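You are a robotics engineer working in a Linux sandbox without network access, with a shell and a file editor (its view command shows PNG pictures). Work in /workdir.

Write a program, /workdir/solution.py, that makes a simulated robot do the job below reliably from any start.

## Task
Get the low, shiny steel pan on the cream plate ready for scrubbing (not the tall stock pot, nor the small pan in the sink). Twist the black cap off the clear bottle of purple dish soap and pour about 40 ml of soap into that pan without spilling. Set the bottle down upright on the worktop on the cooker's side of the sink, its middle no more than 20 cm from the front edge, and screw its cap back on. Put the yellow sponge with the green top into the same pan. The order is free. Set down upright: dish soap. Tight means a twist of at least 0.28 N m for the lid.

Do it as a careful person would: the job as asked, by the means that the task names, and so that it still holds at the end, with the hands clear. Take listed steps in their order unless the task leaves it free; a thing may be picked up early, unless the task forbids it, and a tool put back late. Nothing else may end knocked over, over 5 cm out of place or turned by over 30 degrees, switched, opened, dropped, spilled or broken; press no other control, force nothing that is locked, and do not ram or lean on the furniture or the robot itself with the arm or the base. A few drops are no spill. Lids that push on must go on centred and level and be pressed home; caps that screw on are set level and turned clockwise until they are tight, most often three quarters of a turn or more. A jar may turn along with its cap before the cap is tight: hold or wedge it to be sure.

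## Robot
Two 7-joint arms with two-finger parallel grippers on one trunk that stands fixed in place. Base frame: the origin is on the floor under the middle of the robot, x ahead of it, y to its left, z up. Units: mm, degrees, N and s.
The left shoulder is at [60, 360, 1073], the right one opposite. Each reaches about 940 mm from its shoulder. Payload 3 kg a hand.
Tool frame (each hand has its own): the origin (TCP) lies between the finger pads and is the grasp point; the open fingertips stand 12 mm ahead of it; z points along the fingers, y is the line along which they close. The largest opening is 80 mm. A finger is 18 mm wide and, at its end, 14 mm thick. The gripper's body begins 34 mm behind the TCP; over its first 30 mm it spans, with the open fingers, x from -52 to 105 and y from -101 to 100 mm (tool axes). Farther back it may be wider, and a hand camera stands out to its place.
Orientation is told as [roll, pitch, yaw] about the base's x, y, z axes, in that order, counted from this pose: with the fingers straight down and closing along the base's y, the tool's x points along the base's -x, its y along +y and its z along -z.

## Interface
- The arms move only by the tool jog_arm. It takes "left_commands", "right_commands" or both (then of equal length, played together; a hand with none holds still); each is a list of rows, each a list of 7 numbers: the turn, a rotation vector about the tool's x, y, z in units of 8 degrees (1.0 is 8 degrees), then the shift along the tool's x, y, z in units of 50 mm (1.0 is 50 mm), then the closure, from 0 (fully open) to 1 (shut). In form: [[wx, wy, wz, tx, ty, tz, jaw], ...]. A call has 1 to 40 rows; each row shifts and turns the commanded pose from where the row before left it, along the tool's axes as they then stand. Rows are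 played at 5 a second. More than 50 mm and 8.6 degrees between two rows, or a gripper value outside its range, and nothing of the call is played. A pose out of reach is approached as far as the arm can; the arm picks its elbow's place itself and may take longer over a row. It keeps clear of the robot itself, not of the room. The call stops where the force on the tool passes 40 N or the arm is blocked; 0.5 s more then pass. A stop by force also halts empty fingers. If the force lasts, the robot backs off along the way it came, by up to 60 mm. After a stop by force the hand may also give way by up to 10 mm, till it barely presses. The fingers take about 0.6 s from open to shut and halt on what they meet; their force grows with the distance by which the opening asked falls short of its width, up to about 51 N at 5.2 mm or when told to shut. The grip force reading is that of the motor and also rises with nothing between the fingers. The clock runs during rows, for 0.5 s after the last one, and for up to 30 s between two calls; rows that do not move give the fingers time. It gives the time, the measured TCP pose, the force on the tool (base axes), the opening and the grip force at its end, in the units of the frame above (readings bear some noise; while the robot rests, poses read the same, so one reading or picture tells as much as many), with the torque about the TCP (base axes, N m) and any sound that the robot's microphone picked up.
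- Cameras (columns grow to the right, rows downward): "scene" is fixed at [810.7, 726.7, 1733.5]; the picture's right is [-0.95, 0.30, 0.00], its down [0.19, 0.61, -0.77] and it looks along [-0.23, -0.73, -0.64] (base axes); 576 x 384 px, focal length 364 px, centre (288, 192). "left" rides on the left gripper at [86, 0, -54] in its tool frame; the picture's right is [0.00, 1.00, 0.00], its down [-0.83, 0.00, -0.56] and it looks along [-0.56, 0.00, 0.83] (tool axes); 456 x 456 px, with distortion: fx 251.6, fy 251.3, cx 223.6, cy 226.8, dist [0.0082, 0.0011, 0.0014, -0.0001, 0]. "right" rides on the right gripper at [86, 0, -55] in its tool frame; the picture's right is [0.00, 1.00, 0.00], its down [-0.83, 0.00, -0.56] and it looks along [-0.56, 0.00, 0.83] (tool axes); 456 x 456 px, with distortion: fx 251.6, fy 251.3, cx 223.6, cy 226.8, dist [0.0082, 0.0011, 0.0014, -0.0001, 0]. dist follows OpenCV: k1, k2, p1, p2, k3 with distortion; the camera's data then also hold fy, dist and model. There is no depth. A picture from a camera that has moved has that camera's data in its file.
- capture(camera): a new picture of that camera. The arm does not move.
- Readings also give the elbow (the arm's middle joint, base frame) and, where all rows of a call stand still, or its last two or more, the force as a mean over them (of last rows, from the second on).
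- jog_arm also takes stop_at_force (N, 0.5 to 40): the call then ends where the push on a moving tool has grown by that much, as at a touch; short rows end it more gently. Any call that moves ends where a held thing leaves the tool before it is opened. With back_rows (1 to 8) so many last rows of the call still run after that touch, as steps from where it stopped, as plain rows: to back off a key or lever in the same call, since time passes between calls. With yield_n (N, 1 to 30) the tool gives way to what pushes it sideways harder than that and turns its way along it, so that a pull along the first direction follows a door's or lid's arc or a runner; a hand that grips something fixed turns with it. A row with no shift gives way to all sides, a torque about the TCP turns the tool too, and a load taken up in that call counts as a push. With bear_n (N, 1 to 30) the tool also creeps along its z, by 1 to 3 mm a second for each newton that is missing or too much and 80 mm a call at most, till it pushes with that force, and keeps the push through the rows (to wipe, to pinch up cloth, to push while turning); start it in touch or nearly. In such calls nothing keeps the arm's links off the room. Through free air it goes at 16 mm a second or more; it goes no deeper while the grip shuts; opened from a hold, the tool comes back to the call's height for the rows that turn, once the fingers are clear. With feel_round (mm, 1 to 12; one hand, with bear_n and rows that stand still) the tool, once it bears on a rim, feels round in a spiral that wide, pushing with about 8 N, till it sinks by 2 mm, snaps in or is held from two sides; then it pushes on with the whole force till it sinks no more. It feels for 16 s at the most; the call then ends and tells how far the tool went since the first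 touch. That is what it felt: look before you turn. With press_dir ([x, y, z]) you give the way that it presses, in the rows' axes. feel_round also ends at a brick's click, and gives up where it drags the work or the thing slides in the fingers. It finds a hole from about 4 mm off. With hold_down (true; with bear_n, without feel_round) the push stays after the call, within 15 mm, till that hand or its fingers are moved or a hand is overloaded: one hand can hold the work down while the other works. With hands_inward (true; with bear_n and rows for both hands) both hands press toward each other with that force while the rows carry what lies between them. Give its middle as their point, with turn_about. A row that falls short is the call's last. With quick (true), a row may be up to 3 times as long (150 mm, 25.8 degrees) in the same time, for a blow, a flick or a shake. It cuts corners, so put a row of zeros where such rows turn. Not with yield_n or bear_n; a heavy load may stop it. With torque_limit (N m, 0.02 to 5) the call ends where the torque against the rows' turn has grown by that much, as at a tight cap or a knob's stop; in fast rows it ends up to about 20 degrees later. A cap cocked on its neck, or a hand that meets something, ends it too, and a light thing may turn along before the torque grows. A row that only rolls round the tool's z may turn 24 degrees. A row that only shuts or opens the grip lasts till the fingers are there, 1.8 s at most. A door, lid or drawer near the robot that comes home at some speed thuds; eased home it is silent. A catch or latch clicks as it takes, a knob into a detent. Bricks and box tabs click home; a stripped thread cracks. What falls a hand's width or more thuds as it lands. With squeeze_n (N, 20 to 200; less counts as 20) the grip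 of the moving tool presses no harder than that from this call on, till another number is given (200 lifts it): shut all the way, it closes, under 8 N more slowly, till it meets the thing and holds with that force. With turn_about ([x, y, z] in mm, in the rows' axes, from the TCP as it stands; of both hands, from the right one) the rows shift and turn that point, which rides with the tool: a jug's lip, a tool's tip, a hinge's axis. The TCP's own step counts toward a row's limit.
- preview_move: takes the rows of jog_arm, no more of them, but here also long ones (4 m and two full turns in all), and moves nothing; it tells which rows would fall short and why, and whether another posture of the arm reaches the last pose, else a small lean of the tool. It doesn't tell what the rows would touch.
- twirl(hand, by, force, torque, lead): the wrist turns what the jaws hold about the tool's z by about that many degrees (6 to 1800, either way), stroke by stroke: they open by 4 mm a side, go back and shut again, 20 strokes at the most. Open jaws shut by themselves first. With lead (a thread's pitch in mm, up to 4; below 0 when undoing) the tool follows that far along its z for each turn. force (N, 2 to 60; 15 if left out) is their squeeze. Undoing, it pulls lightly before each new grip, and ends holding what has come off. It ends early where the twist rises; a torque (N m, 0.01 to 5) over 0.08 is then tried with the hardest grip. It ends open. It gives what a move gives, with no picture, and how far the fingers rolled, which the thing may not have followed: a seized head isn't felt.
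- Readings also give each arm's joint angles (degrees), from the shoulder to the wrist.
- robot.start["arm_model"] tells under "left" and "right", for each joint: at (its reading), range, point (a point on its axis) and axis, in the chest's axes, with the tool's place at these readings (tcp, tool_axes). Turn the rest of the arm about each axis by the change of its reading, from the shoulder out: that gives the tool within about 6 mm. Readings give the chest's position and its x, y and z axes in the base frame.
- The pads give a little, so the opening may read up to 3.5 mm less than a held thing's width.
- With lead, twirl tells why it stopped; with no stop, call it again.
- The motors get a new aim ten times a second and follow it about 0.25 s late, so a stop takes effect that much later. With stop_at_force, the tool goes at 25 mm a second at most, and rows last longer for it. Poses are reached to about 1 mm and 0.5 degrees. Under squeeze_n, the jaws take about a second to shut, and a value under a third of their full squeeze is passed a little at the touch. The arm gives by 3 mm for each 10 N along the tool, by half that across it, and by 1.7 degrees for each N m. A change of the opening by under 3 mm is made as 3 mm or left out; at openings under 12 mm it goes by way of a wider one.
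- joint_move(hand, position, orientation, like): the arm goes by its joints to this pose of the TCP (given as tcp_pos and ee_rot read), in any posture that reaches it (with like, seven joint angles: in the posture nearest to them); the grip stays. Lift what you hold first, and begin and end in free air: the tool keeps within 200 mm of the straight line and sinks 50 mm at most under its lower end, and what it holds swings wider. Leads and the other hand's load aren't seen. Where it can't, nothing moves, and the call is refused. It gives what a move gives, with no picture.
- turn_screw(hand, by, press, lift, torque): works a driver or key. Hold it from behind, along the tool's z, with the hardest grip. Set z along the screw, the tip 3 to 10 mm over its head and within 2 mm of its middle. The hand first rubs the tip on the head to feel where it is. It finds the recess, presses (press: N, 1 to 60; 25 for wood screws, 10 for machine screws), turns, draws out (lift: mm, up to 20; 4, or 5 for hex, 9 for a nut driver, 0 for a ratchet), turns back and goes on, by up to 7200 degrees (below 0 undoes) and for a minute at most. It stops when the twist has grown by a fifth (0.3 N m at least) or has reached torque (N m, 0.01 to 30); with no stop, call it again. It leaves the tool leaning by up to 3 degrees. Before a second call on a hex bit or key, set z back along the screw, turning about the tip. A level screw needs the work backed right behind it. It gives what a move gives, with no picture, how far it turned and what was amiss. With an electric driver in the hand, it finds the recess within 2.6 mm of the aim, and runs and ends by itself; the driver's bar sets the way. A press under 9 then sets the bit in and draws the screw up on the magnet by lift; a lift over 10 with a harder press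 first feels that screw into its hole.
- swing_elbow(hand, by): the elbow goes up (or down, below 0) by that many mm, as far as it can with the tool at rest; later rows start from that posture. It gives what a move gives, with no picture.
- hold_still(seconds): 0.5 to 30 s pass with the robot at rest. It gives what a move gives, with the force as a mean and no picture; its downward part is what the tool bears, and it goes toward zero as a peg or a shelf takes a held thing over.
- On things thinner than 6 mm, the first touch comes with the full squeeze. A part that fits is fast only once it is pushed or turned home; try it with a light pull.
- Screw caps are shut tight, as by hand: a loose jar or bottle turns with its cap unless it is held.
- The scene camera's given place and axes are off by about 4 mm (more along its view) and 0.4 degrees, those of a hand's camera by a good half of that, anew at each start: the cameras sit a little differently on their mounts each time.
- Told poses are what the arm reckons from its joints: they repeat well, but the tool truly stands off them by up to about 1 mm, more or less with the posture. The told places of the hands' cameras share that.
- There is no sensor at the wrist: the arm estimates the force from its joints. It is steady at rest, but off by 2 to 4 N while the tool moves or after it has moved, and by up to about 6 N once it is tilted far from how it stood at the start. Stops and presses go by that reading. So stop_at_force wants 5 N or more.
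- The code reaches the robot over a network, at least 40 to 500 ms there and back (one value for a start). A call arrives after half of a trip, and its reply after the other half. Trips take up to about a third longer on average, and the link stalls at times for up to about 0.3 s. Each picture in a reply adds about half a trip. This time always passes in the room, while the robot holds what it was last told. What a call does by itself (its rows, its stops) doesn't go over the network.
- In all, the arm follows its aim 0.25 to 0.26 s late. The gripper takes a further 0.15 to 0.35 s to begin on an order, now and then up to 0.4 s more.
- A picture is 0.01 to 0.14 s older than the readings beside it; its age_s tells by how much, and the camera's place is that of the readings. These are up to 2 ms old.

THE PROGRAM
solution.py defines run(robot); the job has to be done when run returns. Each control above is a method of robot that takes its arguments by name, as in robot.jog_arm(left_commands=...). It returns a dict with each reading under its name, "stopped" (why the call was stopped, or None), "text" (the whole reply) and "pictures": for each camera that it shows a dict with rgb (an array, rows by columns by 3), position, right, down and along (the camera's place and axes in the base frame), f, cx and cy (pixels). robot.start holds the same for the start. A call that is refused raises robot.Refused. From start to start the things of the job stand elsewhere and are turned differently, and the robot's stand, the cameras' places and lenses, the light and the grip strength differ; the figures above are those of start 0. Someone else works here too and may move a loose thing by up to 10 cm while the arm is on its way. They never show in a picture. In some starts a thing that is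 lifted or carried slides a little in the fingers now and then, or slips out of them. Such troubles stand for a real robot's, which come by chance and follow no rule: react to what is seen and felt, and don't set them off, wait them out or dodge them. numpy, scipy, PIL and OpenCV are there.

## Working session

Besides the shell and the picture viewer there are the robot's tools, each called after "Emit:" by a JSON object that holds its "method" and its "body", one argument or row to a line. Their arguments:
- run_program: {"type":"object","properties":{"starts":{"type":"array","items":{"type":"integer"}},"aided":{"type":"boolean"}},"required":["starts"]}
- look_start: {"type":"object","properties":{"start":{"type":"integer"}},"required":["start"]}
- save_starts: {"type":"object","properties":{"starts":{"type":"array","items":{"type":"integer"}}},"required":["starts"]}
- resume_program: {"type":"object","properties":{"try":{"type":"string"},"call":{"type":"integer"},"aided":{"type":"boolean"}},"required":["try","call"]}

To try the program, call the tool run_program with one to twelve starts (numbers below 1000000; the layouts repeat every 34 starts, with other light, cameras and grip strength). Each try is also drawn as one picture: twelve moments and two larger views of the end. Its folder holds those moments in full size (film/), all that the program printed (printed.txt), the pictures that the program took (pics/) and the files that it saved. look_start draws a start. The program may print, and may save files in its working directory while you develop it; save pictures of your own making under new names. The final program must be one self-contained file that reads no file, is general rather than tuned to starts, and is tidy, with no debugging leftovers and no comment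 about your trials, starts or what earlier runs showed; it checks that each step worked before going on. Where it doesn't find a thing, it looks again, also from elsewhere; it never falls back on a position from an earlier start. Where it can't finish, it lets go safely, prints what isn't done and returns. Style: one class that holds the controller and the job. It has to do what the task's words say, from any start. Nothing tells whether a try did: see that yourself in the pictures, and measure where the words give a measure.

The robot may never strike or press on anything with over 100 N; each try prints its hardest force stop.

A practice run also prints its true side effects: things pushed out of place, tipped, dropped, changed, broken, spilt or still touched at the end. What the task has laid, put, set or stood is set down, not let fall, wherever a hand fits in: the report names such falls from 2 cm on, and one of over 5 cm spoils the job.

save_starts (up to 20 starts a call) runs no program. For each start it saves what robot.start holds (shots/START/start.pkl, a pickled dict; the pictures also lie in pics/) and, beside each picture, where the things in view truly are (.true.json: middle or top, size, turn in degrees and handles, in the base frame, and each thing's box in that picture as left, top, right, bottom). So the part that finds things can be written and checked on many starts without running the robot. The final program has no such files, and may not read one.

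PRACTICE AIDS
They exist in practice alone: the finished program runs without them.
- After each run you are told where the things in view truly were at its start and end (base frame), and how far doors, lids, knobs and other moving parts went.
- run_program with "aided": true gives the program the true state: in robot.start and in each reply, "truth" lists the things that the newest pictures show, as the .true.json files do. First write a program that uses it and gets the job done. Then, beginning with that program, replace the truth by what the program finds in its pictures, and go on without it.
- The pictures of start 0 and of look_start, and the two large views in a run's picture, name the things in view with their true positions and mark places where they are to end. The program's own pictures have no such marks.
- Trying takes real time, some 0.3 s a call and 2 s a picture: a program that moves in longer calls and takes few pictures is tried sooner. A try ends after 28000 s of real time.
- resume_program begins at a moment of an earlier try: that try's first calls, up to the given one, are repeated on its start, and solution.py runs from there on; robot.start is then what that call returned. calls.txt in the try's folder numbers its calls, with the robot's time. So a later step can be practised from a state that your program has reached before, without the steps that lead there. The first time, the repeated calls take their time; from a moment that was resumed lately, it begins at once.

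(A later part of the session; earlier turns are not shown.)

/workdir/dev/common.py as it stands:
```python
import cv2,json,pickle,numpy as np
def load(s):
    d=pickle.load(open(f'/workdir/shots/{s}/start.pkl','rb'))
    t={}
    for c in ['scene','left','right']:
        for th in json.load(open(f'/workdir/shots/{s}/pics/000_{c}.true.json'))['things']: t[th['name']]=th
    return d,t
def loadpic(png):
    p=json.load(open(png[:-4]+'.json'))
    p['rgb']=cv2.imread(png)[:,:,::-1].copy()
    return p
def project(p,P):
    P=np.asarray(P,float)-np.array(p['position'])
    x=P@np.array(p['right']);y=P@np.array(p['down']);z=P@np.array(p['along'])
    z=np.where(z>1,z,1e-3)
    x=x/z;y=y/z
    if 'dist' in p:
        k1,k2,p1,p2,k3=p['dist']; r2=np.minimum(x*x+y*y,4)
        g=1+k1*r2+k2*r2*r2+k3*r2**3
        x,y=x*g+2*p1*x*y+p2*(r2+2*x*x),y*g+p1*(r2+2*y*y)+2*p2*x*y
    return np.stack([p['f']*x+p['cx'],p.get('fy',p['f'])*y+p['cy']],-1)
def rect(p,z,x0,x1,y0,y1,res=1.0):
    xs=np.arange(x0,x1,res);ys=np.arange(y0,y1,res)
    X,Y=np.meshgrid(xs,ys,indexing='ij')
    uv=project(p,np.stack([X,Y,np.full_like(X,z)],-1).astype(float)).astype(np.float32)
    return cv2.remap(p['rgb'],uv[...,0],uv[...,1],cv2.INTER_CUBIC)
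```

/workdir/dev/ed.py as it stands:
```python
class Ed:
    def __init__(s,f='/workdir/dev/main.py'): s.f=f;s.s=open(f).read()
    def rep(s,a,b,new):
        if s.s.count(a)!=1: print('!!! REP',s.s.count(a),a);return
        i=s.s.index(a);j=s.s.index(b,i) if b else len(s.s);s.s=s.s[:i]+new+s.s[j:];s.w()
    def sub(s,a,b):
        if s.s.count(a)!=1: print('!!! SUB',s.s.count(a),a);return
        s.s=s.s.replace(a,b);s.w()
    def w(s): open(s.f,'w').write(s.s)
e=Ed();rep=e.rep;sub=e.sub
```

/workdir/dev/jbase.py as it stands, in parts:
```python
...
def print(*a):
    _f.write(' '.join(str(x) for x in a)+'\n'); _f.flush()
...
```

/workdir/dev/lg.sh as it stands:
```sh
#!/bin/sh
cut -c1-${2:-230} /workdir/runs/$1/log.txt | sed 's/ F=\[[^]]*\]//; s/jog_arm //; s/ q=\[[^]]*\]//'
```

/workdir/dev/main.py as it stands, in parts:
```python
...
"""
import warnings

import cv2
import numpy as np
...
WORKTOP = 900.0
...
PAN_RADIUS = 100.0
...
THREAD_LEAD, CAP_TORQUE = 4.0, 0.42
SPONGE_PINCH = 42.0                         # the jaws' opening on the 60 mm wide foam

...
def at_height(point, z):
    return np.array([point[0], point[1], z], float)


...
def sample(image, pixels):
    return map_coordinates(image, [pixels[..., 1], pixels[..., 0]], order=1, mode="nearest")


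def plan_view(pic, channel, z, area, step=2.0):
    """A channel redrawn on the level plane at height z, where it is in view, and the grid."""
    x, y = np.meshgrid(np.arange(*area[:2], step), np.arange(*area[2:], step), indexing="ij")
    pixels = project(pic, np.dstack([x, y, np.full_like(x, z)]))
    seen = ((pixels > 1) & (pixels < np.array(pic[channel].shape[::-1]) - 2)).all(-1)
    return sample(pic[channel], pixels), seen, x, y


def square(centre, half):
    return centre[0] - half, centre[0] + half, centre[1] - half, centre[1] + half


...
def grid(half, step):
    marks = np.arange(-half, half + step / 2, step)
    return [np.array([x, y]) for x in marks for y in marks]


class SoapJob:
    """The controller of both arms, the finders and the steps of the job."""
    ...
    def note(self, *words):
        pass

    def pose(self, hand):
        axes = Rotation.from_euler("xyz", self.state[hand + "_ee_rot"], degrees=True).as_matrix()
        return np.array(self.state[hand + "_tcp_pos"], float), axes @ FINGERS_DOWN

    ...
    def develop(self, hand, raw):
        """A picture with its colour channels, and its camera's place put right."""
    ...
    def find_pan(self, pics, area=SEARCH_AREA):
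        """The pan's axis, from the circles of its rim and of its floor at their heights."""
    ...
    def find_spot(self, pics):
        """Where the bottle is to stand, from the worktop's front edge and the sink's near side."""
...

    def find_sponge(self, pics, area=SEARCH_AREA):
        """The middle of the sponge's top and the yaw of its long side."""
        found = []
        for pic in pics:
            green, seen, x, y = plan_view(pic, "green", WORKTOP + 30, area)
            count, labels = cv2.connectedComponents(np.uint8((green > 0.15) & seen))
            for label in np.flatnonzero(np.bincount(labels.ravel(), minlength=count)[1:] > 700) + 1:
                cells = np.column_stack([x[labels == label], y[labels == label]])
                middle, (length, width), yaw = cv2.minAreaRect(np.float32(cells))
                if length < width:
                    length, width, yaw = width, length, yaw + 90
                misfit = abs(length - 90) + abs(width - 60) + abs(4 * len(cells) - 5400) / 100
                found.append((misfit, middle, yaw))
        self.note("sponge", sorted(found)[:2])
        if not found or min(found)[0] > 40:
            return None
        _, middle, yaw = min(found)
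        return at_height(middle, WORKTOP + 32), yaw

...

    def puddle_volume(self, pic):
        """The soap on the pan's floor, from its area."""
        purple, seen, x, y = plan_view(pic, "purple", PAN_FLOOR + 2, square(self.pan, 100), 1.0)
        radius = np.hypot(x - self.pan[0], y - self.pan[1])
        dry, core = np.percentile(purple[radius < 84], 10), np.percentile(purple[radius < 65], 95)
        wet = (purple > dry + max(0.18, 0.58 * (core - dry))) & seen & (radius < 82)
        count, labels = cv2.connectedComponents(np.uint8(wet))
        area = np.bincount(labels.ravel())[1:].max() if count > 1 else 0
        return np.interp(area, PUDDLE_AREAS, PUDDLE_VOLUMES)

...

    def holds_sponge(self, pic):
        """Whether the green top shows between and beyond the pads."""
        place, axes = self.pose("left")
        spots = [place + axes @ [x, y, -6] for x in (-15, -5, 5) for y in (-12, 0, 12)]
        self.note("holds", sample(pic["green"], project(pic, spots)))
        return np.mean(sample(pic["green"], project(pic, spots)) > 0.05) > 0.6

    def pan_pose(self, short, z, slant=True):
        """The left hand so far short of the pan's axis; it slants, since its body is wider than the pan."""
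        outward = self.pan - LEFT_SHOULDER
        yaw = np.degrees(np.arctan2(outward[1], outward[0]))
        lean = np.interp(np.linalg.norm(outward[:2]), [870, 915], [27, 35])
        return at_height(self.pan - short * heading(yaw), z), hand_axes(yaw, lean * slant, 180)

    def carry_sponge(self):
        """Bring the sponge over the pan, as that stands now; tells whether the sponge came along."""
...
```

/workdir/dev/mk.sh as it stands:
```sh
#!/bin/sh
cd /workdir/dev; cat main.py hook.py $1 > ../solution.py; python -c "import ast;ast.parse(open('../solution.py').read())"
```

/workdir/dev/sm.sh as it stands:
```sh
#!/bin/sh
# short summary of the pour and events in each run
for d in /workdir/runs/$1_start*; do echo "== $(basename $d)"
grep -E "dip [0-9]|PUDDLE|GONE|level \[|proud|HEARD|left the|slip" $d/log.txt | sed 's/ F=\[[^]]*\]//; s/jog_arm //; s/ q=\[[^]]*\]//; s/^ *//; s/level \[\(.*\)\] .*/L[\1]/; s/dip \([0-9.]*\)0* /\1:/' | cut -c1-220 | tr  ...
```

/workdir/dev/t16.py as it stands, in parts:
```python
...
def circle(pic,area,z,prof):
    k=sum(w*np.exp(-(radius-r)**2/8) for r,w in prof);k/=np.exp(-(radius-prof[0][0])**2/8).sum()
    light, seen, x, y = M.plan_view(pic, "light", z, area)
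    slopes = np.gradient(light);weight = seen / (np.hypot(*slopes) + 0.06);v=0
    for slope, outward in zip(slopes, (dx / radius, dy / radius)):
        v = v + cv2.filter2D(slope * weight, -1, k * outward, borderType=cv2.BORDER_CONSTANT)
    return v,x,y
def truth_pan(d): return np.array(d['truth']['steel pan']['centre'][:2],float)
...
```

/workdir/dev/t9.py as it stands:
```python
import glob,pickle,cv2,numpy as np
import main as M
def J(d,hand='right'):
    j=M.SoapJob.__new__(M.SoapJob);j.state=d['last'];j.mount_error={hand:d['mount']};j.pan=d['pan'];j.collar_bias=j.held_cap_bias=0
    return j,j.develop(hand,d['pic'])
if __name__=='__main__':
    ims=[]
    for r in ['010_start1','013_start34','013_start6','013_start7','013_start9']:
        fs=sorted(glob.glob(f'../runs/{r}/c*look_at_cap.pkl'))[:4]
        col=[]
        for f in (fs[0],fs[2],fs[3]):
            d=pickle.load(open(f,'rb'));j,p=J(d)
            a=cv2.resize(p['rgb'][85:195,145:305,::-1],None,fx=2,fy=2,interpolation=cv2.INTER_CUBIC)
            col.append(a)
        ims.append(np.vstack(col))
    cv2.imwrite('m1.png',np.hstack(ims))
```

View /workdir/dev/m1.png

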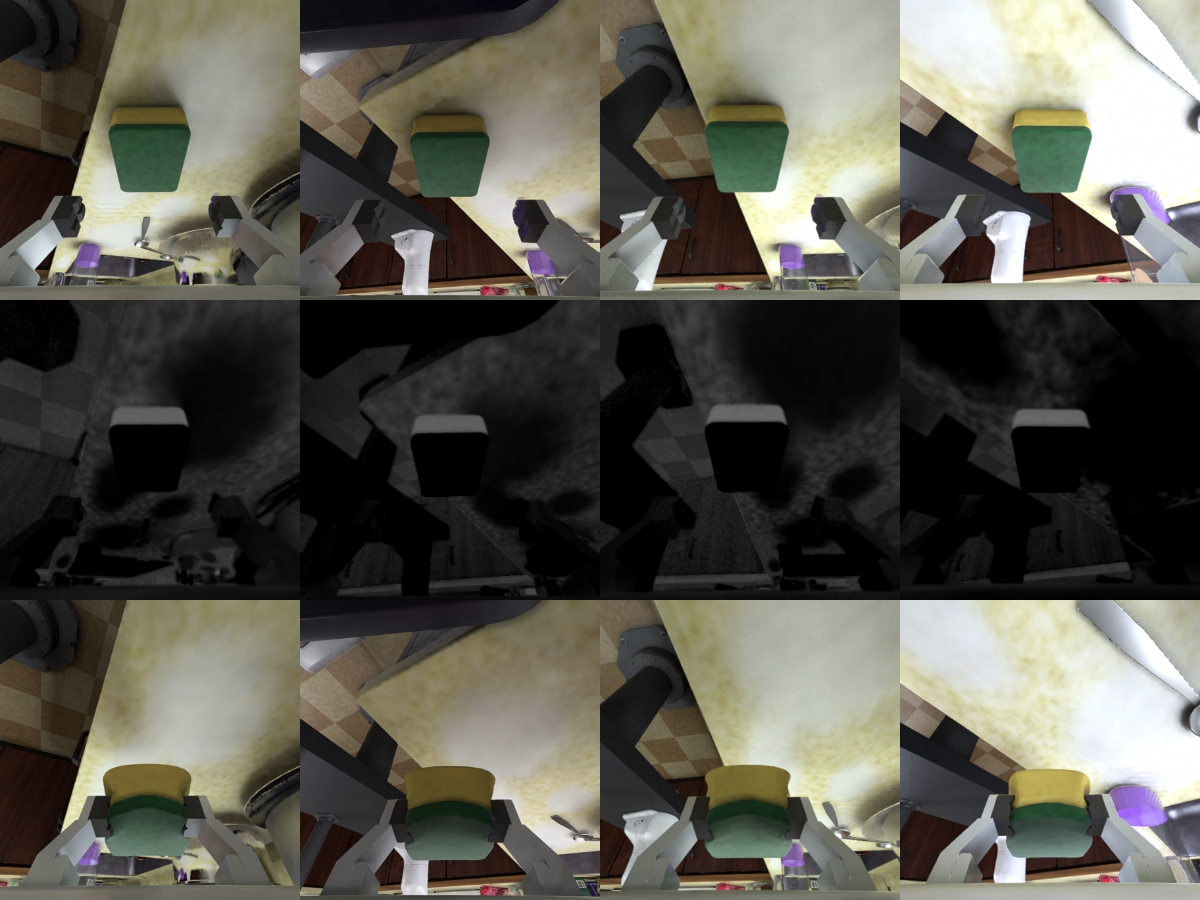

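```bash
cd /workdir/dev; python - <<'E'
from ed import *
rep("    def find_sponge(self","    def puddle_volume",'''    def find_sponge(self, pics):
        """The middle of the sponge's top and the yaw of its long side, whichever face is up."""
        area, found = np.repeat(self.spot[:2], 2) + [-130, 420, -110, 640], []
        for pic, (colour, least) in product(pics, SPONGE_COLOURS.items()):
            channel, seen, x, y = plan_view(pic, colour, WORKTOP + 30, area)
            count, labels = cv2.connectedComponents(np.uint8((channel > least) & seen))
            for label in np.flatnonzero(np.bincount(labels.ravel(), minlength=count)[1:] > 700) + 1:
                cells = np.column_stack([x[labels == label], y[labels == label]])
                middle, (length, width), yaw = cv2.minAreaRect(np.float32(cells))
                if length < width:
                    length, width, yaw = width, length, yaw + 90
                misfit = abs(length - 90) + abs(width - 60) + abs(4 * len(cells) - 5400) / 100
                found.append((misfit, middle, yaw))
        self.note("sponge", sorted(found)[:2])
        if not found or min(found)[0] > 55:
            return None
        _, middle, yaw = min(found)
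        return at_height(middle, WORKTOP + 32), yaw

    @staticmethod
    def sponge_share(pic, points):
        """The share of these points at which the picture has one of the sponge's colours."""
        pixels = project(pic, points)
        return np.any([sample(pic[colour], pixels) > least for colour, least in SPONGE_COLOURS.items()], 0).mean()

    def sponge_in_pan(self, pic):
        points = [self.pan + [x, y, 30] for x, y in grid(90, 5) if np.hypot(x, y) < PAN_RADIUS - 8]
        self.note("in pan", self.sponge_share(pic, points))
        return self.sponge_share(pic, points) > 0.08

    def holds_sponge(self, pic):
        """Whether the sponge's near end shows between the left pads."""
        place, axes = self.pose("left")
        points = [place + axes @ [13, y, z] for y in (-12, 0, 12) for z in range(0, 21, 4)]
        self.note("holds", self.sponge_share(pic, points))
        return self.sponge_share(pic, points) > 0.4

''')
s=e.s;i=s.rindex("    def holds_sponge");j=s.index("    def pan_pose");e.s=s[:i]+s[j:];e.w()
sub("import warnings\n","import warnings\nfrom itertools import product\n")
sub("SPONGE_PINCH = 42.0 ",'SPONGE_COLOURS = {"green": 0.15, "yellow": 0.42}\nSPONGE_PINCH = 42.0 ')
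E
sh mk.sh; cat > t20.py <<'E'
from t9 import *
from common import load
for s in range(0,40):
    d,t=load(s);j=M.SoapJob.__new__(M.SoapJob);j.state=d;j.mount_error={'left':np.zeros(3),'right':np.zeros(3)}
    o=[];j.note=lambda *a:o.append(a)
    pics=[j.develop(h,d['pictures'][h]) for h in('left','right')];c=t['sponge']['centre']
    j.pan=j.find_pan(pics);j.spot=j.find_spot(pics);r=j.find_sponge(pics)
    print(s,(r[0]-c)[:2].round(),[round(k[0]) for k in o[-1][1]],(j.spot-j.pan)[:2],end=' | ' if s%4<3 else '\n')
for r in sorted(glob.glob('../runs/01[45]_*')):
    o=[]
    for kind in('holds_sponge','pick_sponge','lower_sponge'):
        for f in sorted(glob.glob(f'{r}/c*{kind}.pkl')):
            d=pickle.load(open(f,'rb'));j,p=J(d,'left');j.note=lambda *a:o.append(f'{kind[:4]}/{a[0][0]} {a[1]:.2f}');j.holds_sponge(p)
            if kind=='lower_sponge': j.sponge_in_pan(p)
    print(r[8:],' '.join(o))
E
python t20.py
```

```text
0 [-2. -3.] [10, 12] [-255. -221.] | 1 [-3. -5.] [10, 10] [-259. -219.] | 2 [-1. -2.] [2, 16] [-265. -221.] | 3 [-2. -5.] [9, 16] [-265. -221.]
4 [ 1. -4.] [11, 13] [-259. -219.] | 5 [ 0. -1.] [11, 12] [-261. -217.] | 6 [ 3. -5.] [11, 15] [-253. -217.] | 7 [-3.  1.] [9, 15] [-259. -221.]
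8 [0. 2.] [9, 9] [-259. -221.] | 9 [-2. -6.] [11, 15] [-261. -221.] | 10 [-5. -1.] [11, 16] [-259. -221.] | 11 [-4. -3.] [9, 12] [-265. -223.]
12 [-2.  0.] [10, 57] [-261. -221.] | 13 [-5.  3.] [13] [-253. -221.] | 14 [0. 0.] [12, 13] [-255. -219.] | 15 [-1. -2.] [13, 50] [-253. -217.]
16 [0. 5.] [10] [-259. -219.] | 17 [-7. -1.] [6, 8] [-269. -223.] | 18 [-0.  1.] [11, 19] [-261. -221.] | 19 [ 0. -0.] [10, 11] [-255. -219.]
20 [ 1. -5.] [11, 14] [-255. -219.] | 21 [-0.  1.] [11, 13] [-255. -219.] | 22 [3. 0.] [16, 20] [-263. -221.] | 23 [-1.  2.] [9, 15] [-261. -221.]
24 [-3.  0.] [14] [-251. -217.] | 25 [  2. -13.] [13, 16] [-259. -221.] | 26 [-4.  4.] [8, 12] [-257. -223.] | 27 [-2. -1.] [14, 17] [-257. -219.]
28 [-4. -4.] [2, 12] [-257. -223.] | 29 [-1. -3.] [8] [-267. -219.] | 30 [-5. -3.] [6, 8] [-261. -219.] | 31 [-3.  5.] [5, 15] [-257. -223.]
32 [-1.  0.] [14, 15] [-261. -221.] | 33 [-4. -2.] [15, 29] [-253. -219.] | 34 [-2.  1.] [8, 12] [-255. -219.] | 35 [-2. -5.] [7, 13] [-255. -219.]
36 [-3.  0.] [10, 20] [-259. -221.] | 37 [ 1. -3.] [12, 13] [-259. -219.] | 38 [-2. -0.] [10] [-257. -219.] | 39 [-4. -2.] [12, 12] [-261. -221.]
014_start10 hold/h 0.94 pick/h 0.83 lowe/h 0.89 lowe/i 0.12 lowe/h 0.56 lowe/i 0.23
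014_start11 hold/h 1.00 pick/h 0.83 lowe/h 1.00 lowe/i 0.14 lowe/h 0.61 lowe/i 0.22
014_start12 hold/h 0.83 pick/h 1.00 lowe/h 0.83 lowe/i 0.12 lowe/h 0.56 lowe/i 0.20
014_start6 hold/h 1.00 pick/h 0.83 lowe/h 1.00 lowe/i 0.12 lowe/h 0.61 lowe/i 0.20
014_start7 hold/h 0.94 pick/h 1.00 lowe/h 0.89 lowe/i 0.11 lowe/h 0.50 lowe/i 0.20
014_start9 hold/h 1.00 pick/h 1.00 lowe/h 1.00 lowe/i 0.14 lowe/h 0.56 lowe/i 0.20
015_start13 hold/h 1.00 hold/h 1.00 hold/h 0.94 hold/h 1.00 pick/h 0.44 pick/h 0.44 pick/h 0.44 pick/h 0.44 lowe/h 1.00 lowe/i 0.09 lowe/h 0.56 lowe/i 0.20
015_start15 hold/h 0.94 pick/h 0.50 lowe/h 1.00 lowe/i 0.12 lowe/h 0.44 lowe/i 0.20
015_start16 hold/h 0.94 pick/h 0.61 lowe/h 0.94 lowe/i 0.09 lowe/h 0.44 lowe/i 0.20
015_start17 hold/h 0.94 pick/h 0.39 lowe/h 1.00 lowe/i 0.10
015_start18 hold/h 1.00 pick/h 0.50 lowe/h 0.94 lowe/i 0.09 lowe/h 0.44 lowe/i 0.20
015_start19 hold/h 1.00 pick/h 0.44 lowe/h 1.00 lowe/i 0.07 lowe/h 0.50 lowe/i 0.19
015_start20 hold/h 1.00 pick/h 0.50 lowe/h 1.00 lowe/i 0.12 lowe/h 0.50 lowe/i 0.20
015_start21 hold/h 0.94 pick/h 0.33 lowe/h 1.00 lowe/i 0.07 lowe/h 0.44 lowe/i 0.20
```

```bash
cd /workdir/dev; python - <<'E'
from ed import *
rep("    @staticmethod\n    def sponge_share","    def puddle_volume",'''    def sponge_in_pan(self, pic):
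        pixels = project(pic, [self.pan + [x, y, 30] for x, y in grid(90, 5) if np.hypot(x, y) < PAN_RADIUS - 8])
        self.note("in pan", sum((sample(pic[colour], pixels) > least).mean() for colour, least in SPONGE_COLOURS.items()))
        return sum((sample(pic[colour], pixels) > least).mean() for colour, least in SPONGE_COLOURS.items()) > 0.08

    def holds_sponge(self, pic):
        """Whether the sponge's yellow end shows between the left pads."""
        place, axes = self.pose("left")
        pixels = project(pic, [place + axes @ [13, y, z] for y in (-12, 0, 12) for z in range(4, 29, 4)])
        self.note("holds", np.mean(sample(pic["yellow"], pixels) > SPONGE_COLOURS["yellow"]))
        return np.mean(sample(pic["yellow"], pixels) > SPONGE_COLOURS["yellow"]) > 0.35

''')
E
sh mk.sh; python t20.py | tail -14
```

```text
014_start10 hold/h 0.71 pick/h 0.00 lowe/h 0.71 lowe/i 0.12 lowe/h 0.00 lowe/i 0.23
014_start11 hold/h 0.86 pick/h 0.00 lowe/h 0.86 lowe/i 0.14 lowe/h 0.00 lowe/i 0.22
014_start12 hold/h 0.86 pick/h 0.00 lowe/h 0.81 lowe/i 0.12 lowe/h 0.00 lowe/i 0.20
014_start6 hold/h 0.86 pick/h 0.00 lowe/h 0.86 lowe/i 0.12 lowe/h 0.00 lowe/i 0.20
014_start7 hold/h 0.81 pick/h 0.00 lowe/h 0.71 lowe/i 0.11 lowe/h 0.00 lowe/i 0.20
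014_start9 hold/h 0.86 pick/h 0.00 lowe/h 0.86 lowe/i 0.14 lowe/h 0.00 lowe/i 0.20
015_start13 hold/h 1.00 hold/h 1.00 hold/h 0.95 hold/h 1.00 pick/h 0.00 pick/h 0.00 pick/h 0.00 pick/h 0.00 lowe/h 0.86 lowe/i 0.09 lowe/h 0.00 lowe/i 0.20
015_start15 hold/h 0.81 pick/h 0.00 lowe/h 0.81 lowe/i 0.12 lowe/h 0.00 lowe/i 0.20
015_start16 hold/h 0.95 pick/h 0.00 lowe/h 0.90 lowe/i 0.09 lowe/h 0.00 lowe/i 0.20
015_start17 hold/h 1.00 pick/h 0.00 lowe/h 0.95 lowe/i 0.10
015_start18 hold/h 1.00 pick/h 0.00 lowe/h 0.95 lowe/i 0.09 lowe/h 0.00 lowe/i 0.20
015_start19 hold/h 0.95 pick/h 0.00 lowe/h 0.86 lowe/i 0.07 lowe/h 0.00 lowe/i 0.19
015_start20 hold/h 0.95 pick/h 0.00 lowe/h 0.95 lowe/i 0.12 lowe/h 0.00 lowe/i 0.20
015_start21 hold/h 0.95 pick/h 0.00 lowe/h 0.86 lowe/i 0.07 lowe/h 0.00 lowe/i 0.20
```

Emit:
{"method": "run_program", "body": {
  "starts": [13,16,17,19,22,23],
  "aided": true
}}

```text
start 13: the program ran to its end; ended at 317 s after 132 calls; force stops 0; side effects: sponge is still touched; picture: runs/019_start13/film.png
truly, at the start (base frame, mm): dish soap bottle middle [580.0, -180.0, 1051.0], turned -90.0 degrees; steel pan middle [795.0, 37.0, 956.0], turned -90.0 degrees; sink bench top [560.0, 80.0, 900.0], turned -90.0 degrees; sponge middle [509.0, 291.0, 916.0]; lid middle [580.0, -180.0, 1189.0], turned -90.0 degrees
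truly, at the end (base frame, mm): dish soap bottle middle [535.0, -182.0, 1051.0], turned -85.0 degrees; steel pan middle [795.0, 37.0, 956.0], turned -90.0 degrees; sink bench top [560.0, 80.0, 900.0], turned -90.0 degrees; sponge middle [507.0, 190.0, 1341.0]; lid middle [535.0, -182.0, 1190.0], turned -173.0 degrees
truly, parts that move: cold tap turns from 0 (shut) to 90 (open) degrees: 0 at the start, 0 to 0 on the way, 0 at the end
Poured 52 ml.
Not done: putting the sponge in the pan (the pan could not be made out from above).
t 316.6 calls 132 pics 35

start 16: the program ran to its end; ended at 325 s after 132 calls; force stops 0; side effects: sponge is still touched; picture: runs/019_start16/film.png
truly, at the start (base frame, mm): dish soap bottle middle [630.0, -230.0, 1051.0], turned -90.0 degrees; steel pan middle [845.0, -13.0, 956.0], turned -90.0 degrees; sink bench top [610.0, 30.0, 900.0], turned -90.0 degrees; sponge middle [546.0, 290.0, 916.0]; lid middle [630.0, -230.0, 1189.0], turned -90.0 degrees
truly, at the end (base frame, mm): dish soap bottle middle [578.0, -229.0, 1051.0], turned -71.0 degrees; steel pan middle [845.0, -13.0, 956.0], turned -90.0 degrees; sink bench top [610.0, 30.0, 900.0], turned -90.0 degrees; sponge middle [498.0, 190.0, 1342.0]; lid middle [578.0, -229.0, 1190.0], turned -152.0 degrees
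truly, parts that move: cold tap turns from 0 (shut) to 90 (open) degrees: 0 at the start, 0 to 0 on the way, 0 at the end; tap spout turns from -70 (shut) to 70 (open) degrees: 22 at the start, 22 to 22 on the way, 22 at the end; sink window lock turns from 0 (shut) to 90 (open) degrees: 0 at the start, 0 to 0 on the way, 0 at the end; back right ring dial turns from 0 (shut) to 210 (open) degrees: 0 at the start, 0 to 0 on the way, 0 at the end
Poured 46 ml.
Not done: putting the sponge in the pan (the pan could not be made out from above).
t 324.6 calls 132 pics 35

start 17: the program ran to its end; ended at 305 s after 131 calls; force stops 0; side effects: sponge is still touched; picture: runs/019_start17/film.png
truly, at the start (base frame, mm): dish soap bottle middle [664.0, -257.0, 1051.0], turned 0.0 degrees; steel pan middle [895.0, -13.0, 956.0], turned -90.0 degrees; sink bench top [660.0, 30.0, 900.0], turned -90.0 degrees; sponge middle [588.0, 183.0, 916.0]; lid middle [664.0, -257.0, 1189.0], turned 0.0 degrees
truly, at the end (base frame, mm): dish soap bottle middle [625.0, -232.0, 1051.0], turned -77.0 degrees; steel pan middle [895.0, -13.0, 956.0], turned -90.0 degrees; sink bench top [660.0, 30.0, 900.0], turned -90.0 degrees; sponge middle [502.0, 190.0, 1342.0]; lid middle [625.0, -232.0, 1190.0], turned -159.0 degrees
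truly, parts that move: cold tap turns from 0 (shut) to 90 (open) degrees: 0 at the start, 0 to 0 on the way, 0 at the end; tap spout turns from -70 (shut) to 70 (open) degrees: 22 at the start, 22 to 22 on the way, 22 at the end
Poured 42 ml.
Not done: putting the sponge in the pan (the pan could not be made out from above).
t 304.9 calls 131 pics 36

start 19: the program ran to its end; ended at 428 s after 179 calls; force stops 0; side effects: sponge is still touched; picture: runs/019_start19/film.png
truly, at the start (base frame, mm): dish soap bottle middle [580.0, -130.0, 1051.0], turned -90.0 degrees; steel pan middle [795.0, 87.0, 956.0], turned -90.0 degrees; sink bench top [560.0, 130.0, 900.0], turned -90.0 degrees; sponge middle [498.0, 174.0, 916.0]; lid middle [580.0, -130.0, 1189.0], turned -90.0 degrees
truly, at the end (base frame, mm): dish soap bottle middle [534.0, -137.0, 1051.0], turned -74.0 degrees; steel pan middle [796.0, 87.0, 956.0], turned -90.0 degrees; sink bench top [560.0, 130.0, 900.0], turned -90.0 degrees; sponge middle [501.0, 190.0, 1341.0]; lid middle [534.0, -137.0, 1190.0], turned -150.0 degrees
truly, parts that move: cold tap turns from 0 (shut) to 90 (open) degrees: 0 at the start, 0 to 0 on the way, 0 at the end; tap spout turns from -70 (shut) to 70 (open) degrees: 22 at the start, 22 to 22 on the way, 22 at the end; sink window lock turns from 0 (shut) to 90 (open) degrees: 0 at the start, 0 to 0 on the way, 0 at the end
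Poured 34 ml.
Not done: putting the sponge in the pan (the pan could not be made out from above).
t 427.8 calls 179 pics 45

start 22: the program ran to its end; ended at 299 s after 132 calls; force stops 0; side effects: sponge is still touched; picture: runs/019_start22/film.png
truly, at the start (base frame, mm): dish soap bottle middle [662.0, -177.0, 1051.0], turned -164.0 degrees; steel pan middle [895.0, 37.0, 956.0], turned -90.0 degrees; sink bench top [660.0, 80.0, 900.0], turned -90.0 degrees; sponge middle [612.0, 180.0, 916.0]; lid middle [662.0, -177.0, 1189.0], turned -164.0 degrees
truly, at the end (base frame, mm): dish soap bottle middle [639.0, -179.0, 1051.0], turned 107.0 degrees; steel pan middle [895.0, 37.0, 956.0], turned -90.0 degrees; sink bench top [660.0, 80.0, 900.0], turned -90.0 degrees; sponge middle [864.0, 47.0, 1116.0]; lid middle [639.0, -179.0, 1190.0], turned 25.0 degrees; dinner plate middle [893.0, 34.0, 912.0], turned -90.0 degrees; spoon middle [725.0, -10.0, 904.0], turned -70.0 degrees; stock pot middle [910.0, 328.0, 1047.0], turned -46.0 degrees; spoon middle [828.0, -150.0, 904.0], turned -28.0 degrees; mug middle [991.0, -191.0, 953.0], turned -18.0 degrees; dinner plate middle [895.0, 302.0, 919.0], turned -90.0 degrees; dinner plate middle [895.0, 302.0, 912.0], turned -90.0 degrees; agate pebble middle [1104.0, -272.0, 1225.0], turned -81.0 degrees
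truly, parts that move: cold tap turns from 0 (shut) to 90 (open) degrees: 0 at the start, 0 to 0 on the way, 0 at the end; tap spout turns from -70 (shut) to 70 (open) degrees: 22 at the start, 22 to 22 on the way, 22 at the end; sink window lock turns from 0 (shut) to 90 (open) degrees: 0 at the start, 0 to 0 on the way, 0 at the end; pot cupboard door turns from 0 (shut) to 100 (open) degrees: 0 at the start, 0 to 0 on the way, 0 at the end
Poured 44 ml.
Not done: putting the sponge in the pan (the pan could not be made out from above).
t 299.3 calls 132 pics 36

start 23: the program ran to its end; ended at 322 s after 138 calls; force stops 0; side effects: sponge is still touched; picture: runs/019_start23/film.png
truly, at the start (base frame, mm): dish soap bottle middle [662.0, -177.0, 1051.0], turned 104.0 degrees; steel pan middle [895.0, 37.0, 956.0], turned -90.0 degrees; sink bench top [660.0, 80.0, 900.0], turned -90.0 degrees; sponge middle [602.0, -21.0, 916.0]; lid middle [662.0, -177.0, 1189.0], turned 104.0 degrees
truly, at the end (base frame, mm): dish soap bottle middle [634.0, -184.0, 1051.0], turned 105.0 degrees; steel pan middle [895.0, 37.0, 956.0], turned -90.0 degrees; sink bench top [660.0, 80.0, 900.0], turned -90.0 degrees; sponge middle [501.0, 190.0, 1340.0]; lid middle [634.0, -184.0, 1189.0], turned 16.0 degrees
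truly, parts that move: cold tap turns from 0 (shut) to 90 (open) degrees: 0 at the start, 0 to 0 on the way, 0 at the end
Poured 50 ml.
Not done: putting the sponge in the pan (the pan could not be made out from above).
t 321.8 calls 138 pics 37
```

```bash
cd /workdir/dev; ./sm.sh 019 | cut -c1-900; ./lg.sh 019_start13 200 | sed -n '/carry_sponge/,$p' | head -24; cat > t21.py <<'E'
from t9 import *
import sys
ims=[]
for r in sorted(glob.glob(f'../runs/{sys.argv[1]}_*')):
    f=sorted(glob.glob(f'{r}/c*carry_sponge.pkl'))[0];d=pickle.load(open(f,'rb'));a=d['pic']['rgb'][...,::-1]
    f=sorted(glob.glob(f'{r}/c*_dip.pkl'))[-1];d=pickle.load(open(f,'rb'));b=d['pic']['rgb'][30:290,40:300,::-1]
    ims.append(np.vstack([cv2.resize(a,(260,260)),b]))
cv2.imwrite('m1.png',np.hstack(ims))
E
python t21.py 019
```

```text
== 019_start13
L[ 3.84 -3.66 56.38] 1.00:0.00 1.50:0.04 2.00:1.92 2.50:2.70 3.00:6.12 3.30:10.44 3.60:10.44 3.90:18.31 4.20:18.34 4.50:18.20 4.80:28.47 5.10:32.90 5.40:40.47 L[ 2.84 -3.1 44.21] PUDDLE 40.47 GONE 55.14 proud [-0.41 0.03 3.44] 
== 019_start16
L[-0.91 -1.97 58.26] 1.00:0.00 1.50:0.00 2.00:0.00 2.50:1.03 3.00:2.51 3.50:5.31 3.80:9.85 4.10:14.27 4.40:17.91 4.70:22.29 5.00:27.55 5.30:32.28 5.60:38.70 L[-1.48 -1.74 47.36] PUDDLE 38.70 GONE 49.39 proud [0.54 0.4 3.87] 
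== 019_start17
L[-1.29 -0.03 45.13] 1.00:0.51 1.50:2.37 2.00:5.40 2.30:5.42 2.60:12.45 2.90:12.45 3.20:17.40 3.50:17.42 3.80:17.26 4.10:26.88 4.40:30.35 4.70:38.56 L[-1.99 -0.78 35.17] PUDDLE 38.56 GONE 45.13 proud [-0.18 0.01 3. ] 
== 019_start19
L[-1.52 -1.91 40.85] L[-1.64 -3.36 41.54] PUDDLE 0.00 GONE -3.13 1.00:0.06 1.50:1.44 2.00:2.70 2.50:5.93 2.80:5.92 3.10:13.30 3.40:16.17 3.70:16.18 4.00:22.25 4.30:27.03 L[-1.8 -3.21 34.39] PUDDLE 26.90 GONE 29.22 1.00:-0.02 1.50:-0.02 2.00:-0.00 2.50:-0.03 3.00:-0.03 3.50:-0.03 4.00:-0.02 L[-1.72 -3.03 32.67] PUDDLE 26.88 GONE 37.04 proud [-0.37 -1.37 3.3 ] 
== 019_start22
L[ 0.66 -0.7 55.46] 1.00:0.03 1.50:1.33 2.00:2.98 2.50:4.56 2.80:11.35 3.10:16.43 3.40:20.34 3.70:23.72 4.00:27.13 4.30:32.06 4.60:40.02 L[-2.08 -1.49 45.08] PUDDLE 40.02 GONE 47.02 proud [-0.58 -0.12 2.95] 
== 019_start23
L[ 0.9 -2.34 55.01] 1.00:0.00 1.50:0.00 2.00:0.02 2.50:0.93 3.00:3.06 3.30:4.53 3.60:5.41 3.90:13.35 4.20:16.36 4.50:20.16 4.80:25.05 5.10:28.18 5.40:28.20 5.70:31.70 6.00:38.91 L[ 0.58 -2.17 43.38] PUDDLE 38.91 GONE 52.66 proud [0.15 0.13 3.88] 
[118] carry_sponge l t=270.9 p=[786.8, 40.7, 1093.1] r=[0.5, 26.9, 156.9] o=42.9  
[119] carry_sponge capture left #30
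          truth sponge [766.0, 50.0, 1059.0] None None
       holds 0.86
       pan 788.00 58.00 0.13
[120] carry_sponge l t=273.5 p=[566.2, 141.6, 1210.0] r=[-0.3, 27.4, 155.6] o=42.9  
       pan 788.00 58.00 0.13
[121] search l t=280.5 p=[469.6, 189.1, 1360.5] r=[0.1, 0.2, 0.2] o=42.9  
[122] search capture left #31
          truth sponge [506.0, 189.0, 1341.0] None None
       pan 790.00 40.00 0.31
[123] carry_sponge l t=288.8 p=[783.2, 41.7, 1093.0] r=[0.1, 27.1, 156.8] o=42.9  
[124] carry_sponge capture left #32
          truth sponge [762.0, 52.0, 1058.0] None None
       holds 0.86
       pan 786.00 58.00 0.14
[125] carry_sponge l t=291.6 p=[561.5, 142.6, 1209.9] r=[0.0, 27.1, 155.9] o=42.9  
       pan 786.00 58.00 0.14
[126] search l t=298.6 p=[470.7, 190.0, 1360.1] r=[0.0, 0.0, 0.0] o=42.9  
[127] search capture left #33
          truth sponge [507.0, 189.0, 1340.0] None None
       pan 790.00 40.00 0.32
[128] carry_sponge l t=307.0 p=[783.1, 43.8, 1090.8] r=[0.1, 26.8, 156.7] o=42.9  
[129] carry_sponge capture left #34
```

View /workdir/dev/m1.png

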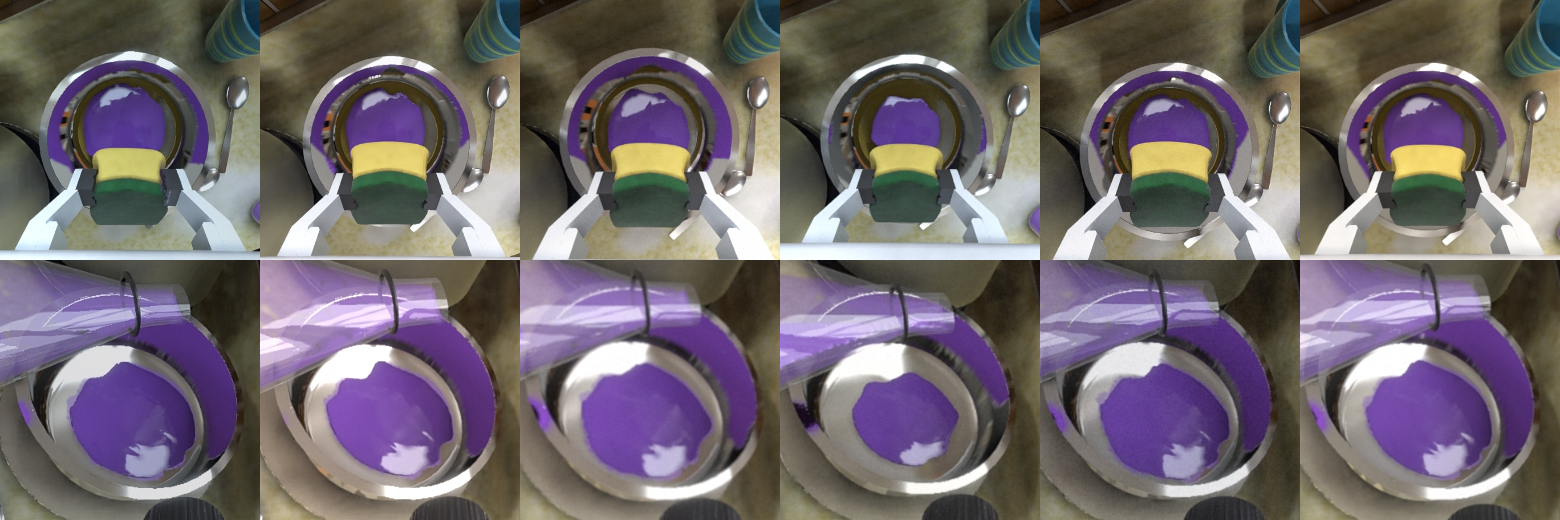

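```bash
cd /workdir/dev; grep -h "level \[" ../runs/01[459]_*/log.txt | awk '{print $NF}' | sort -n | sed -n '1,4p;$p' | tr '\n' ' '; cat > t22.py <<'E'
from t16 import *
P={}
for r in sorted(glob.glob('../runs/019_*')):
    for kind,hand in(('carry_sponge','left'),('search','left')):
        f=sorted(glob.glob(f'{r}/c*{kind}.pkl'))[0];d=pickle.load(open(f,'rb'));j,p=J(d,hand);c=truth_pan(d)
        for z in(918,1001):
            light,seen,x,y=M.plan_view(p,'light',z,M.square(c,140));s=np.gradient(light);w=seen/(np.hypot(*s)+.06)
            rr=np.hypot(x-c[0],y-c[1])+1e-6;g=(s[0]*(x-c[0])+s[1]*(y-c[1]))/rr*w
            P.setdefault((kind,z),[]).append([g[abs(rr-R)<1.5].mean() for R in range(66,122,3)])
print(' '*22,' '.join(f'{R:5d}' for R in range(66,122,3)))
for k,v in P.items(): print(f'{str(k):22s}',' '.join(f'{t:5.2f}' for t in np.mean(v,0)))
for r in sorted(glob.glob('../runs/019_*')): print(r[8:],[l.split()[3] for l in open(r+'/log.txt') if l.startswith('       pan ')][-6:])
E
python t22.py
```

```text
0.38 0.40 0.42 0.42 0.64                           66    69    72    75    78    81    84    87    90    93    96    99   102   105   108   111   114   117   120
('carry_sponge', 918)  -0.12 -0.19 -0.23 -0.25 -0.23 -0.19 -0.20 -0.28 -0.33 -0.19  0.00  0.11  0.17  0.15  0.19  0.05 -0.03  0.02  0.06
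('carry_sponge', 1001) -0.18 -0.15  0.06  0.16  0.27  0.30  0.15 -0.03  0.05  0.19  0.21  0.23  0.22  0.06 -0.10 -0.25 -0.17 -0.03 -0.04
('search', 918)        -0.04 -0.02 -0.01 -0.01  0.00 -0.03 -0.08 -0.12 -0.13 -0.13 -0.15 -0.20 -0.24 -0.18 -0.03  0.10  0.14  0.14  0.14
('search', 1001)       -0.02 -0.02 -0.02 -0.00  0.00 -0.00 -0.02 -0.04 -0.04 -0.01  0.07  0.15  0.14  0.05 -0.08 -0.17 -0.18 -0.15 -0.11
019_start13 ['0.14', '0.14', '0.32', '0.14', '0.14', '0.33']
019_start16 ['0.16', '0.16', '0.25', '0.14', '0.14', '0.28']
019_start17 ['0.23', '0.17', '0.43', '0.13', '0.13', '0.26']
019_start19 ['0.15', '0.15', '0.37', '0.17', '0.17', '0.33']
019_start22 ['0.13', '0.13', '0.27', '0.12', '0.12', '0.41']
019_start23 ['0.14', '0.14', '0.25', '0.14', '0.14', '0.27']
```

```bash
cd /workdir/dev; cat > t23.py <<'E'
from t16 import *
from common import load
def V(p,A):
    a,x,y=circle(p,A,1001,[(100.5,1),(109.5,-.8)]);b,_,_=circle(p,A,918,[(101.5,-1),(88.5,.4)])
    return {'sum':(a+b)/2,'abs':(a+abs(b))/2,'pos':(a+np.maximum(b,0))/2,'rim':a},x,y
R={}
def add(kind,p,c,A):
    vs,x,y=V(p,A);far=np.hypot(x-c[0],y-c[1])
    for k,v in vs.items(): R.setdefault((kind,k),[]).append((v[far<10].max(),v[far>18].max()))
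for r in sorted(glob.glob('../runs/019_*')+glob.glob('../runs/015_*')):
    for kind,hand in(('watch_pan','right'),('dip','right'),('carry_sponge','left'),('search','left')):
        for f in sorted(glob.glob(f'{r}/c*{kind}.pkl'))[::3 if kind=='dip' else 1]:
            d=pickle.load(open(f,'rb'));j,p=J(d,hand);add(kind,p,truth_pan(d),M.SEARCH_AREA if kind=='search' else M.square(j.pan,260))
for s in range(0,40,2):
    d,t=load(s);j=M.SoapJob.__new__(M.SoapJob);j.state=d;j.mount_error={'left':np.zeros(3),'right':np.zeros(3)}
    for h in('left','right'): add('survey',j.develop(h,d['pictures'][h]),t['steel pan']['centre'],M.SEARCH_AREA)
for k,v in R.items():
    a=np.array(v);print(k,f'true {a[:,0].min():.2f}..{a[:,0].max():.2f} other max {a[:,1].max():.2f} least margin {(a[:,0]-a[:,1]).min():.2f}')
E
python t23.py
```

```text
('watch_pan', 'sum') true 0.35..0.46 other max 0.16 least margin 0.22
('watch_pan', 'abs') true 0.35..0.46 other max 0.20 least margin 0.17
('watch_pan', 'pos') true 0.35..0.46 other max 0.16 least margin 0.21
('watch_pan', 'rim') true 0.38..0.58 other max 0.29 least margin 0.10
('dip', 'sum') true 0.31..0.41 other max 0.20 least margin 0.12
('dip', 'abs') true 0.31..0.41 other max 0.22 least margin 0.11
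('dip', 'pos') true 0.31..0.41 other max 0.20 least margin 0.12
('dip', 'rim') true 0.29..0.47 other max 0.32 least margin -0.01
('carry_sponge', 'sum') true 0.06..0.17 other max 0.14 least margin -0.06
('carry_sponge', 'abs') true 0.34..0.49 other max 0.21 least margin 0.17
('carry_sponge', 'pos') true 0.20..0.31 other max 0.14 least margin 0.07
('carry_sponge', 'rim') true 0.39..0.62 other max 0.27 least margin 0.16
('search', 'sum') true 0.17..0.43 other max 0.18 least margin 0.02
('search', 'abs') true 0.17..0.43 other max 0.22 least margin 0.01
('search', 'pos') true 0.17..0.43 other max 0.19 least margin 0.02
('search', 'rim') true 0.18..0.51 other max 0.37 least margin -0.07
('survey', 'sum') true 0.39..0.57 other max 0.20 least margin 0.19
('survey', 'abs') true 0.39..0.57 other max 0.24 least margin 0.19
('survey', 'pos') true 0.39..0.57 other max 0.20 least margin 0.19
('survey', 'rim') true 0.48..0.88 other max 0.33 least margin 0.25
```

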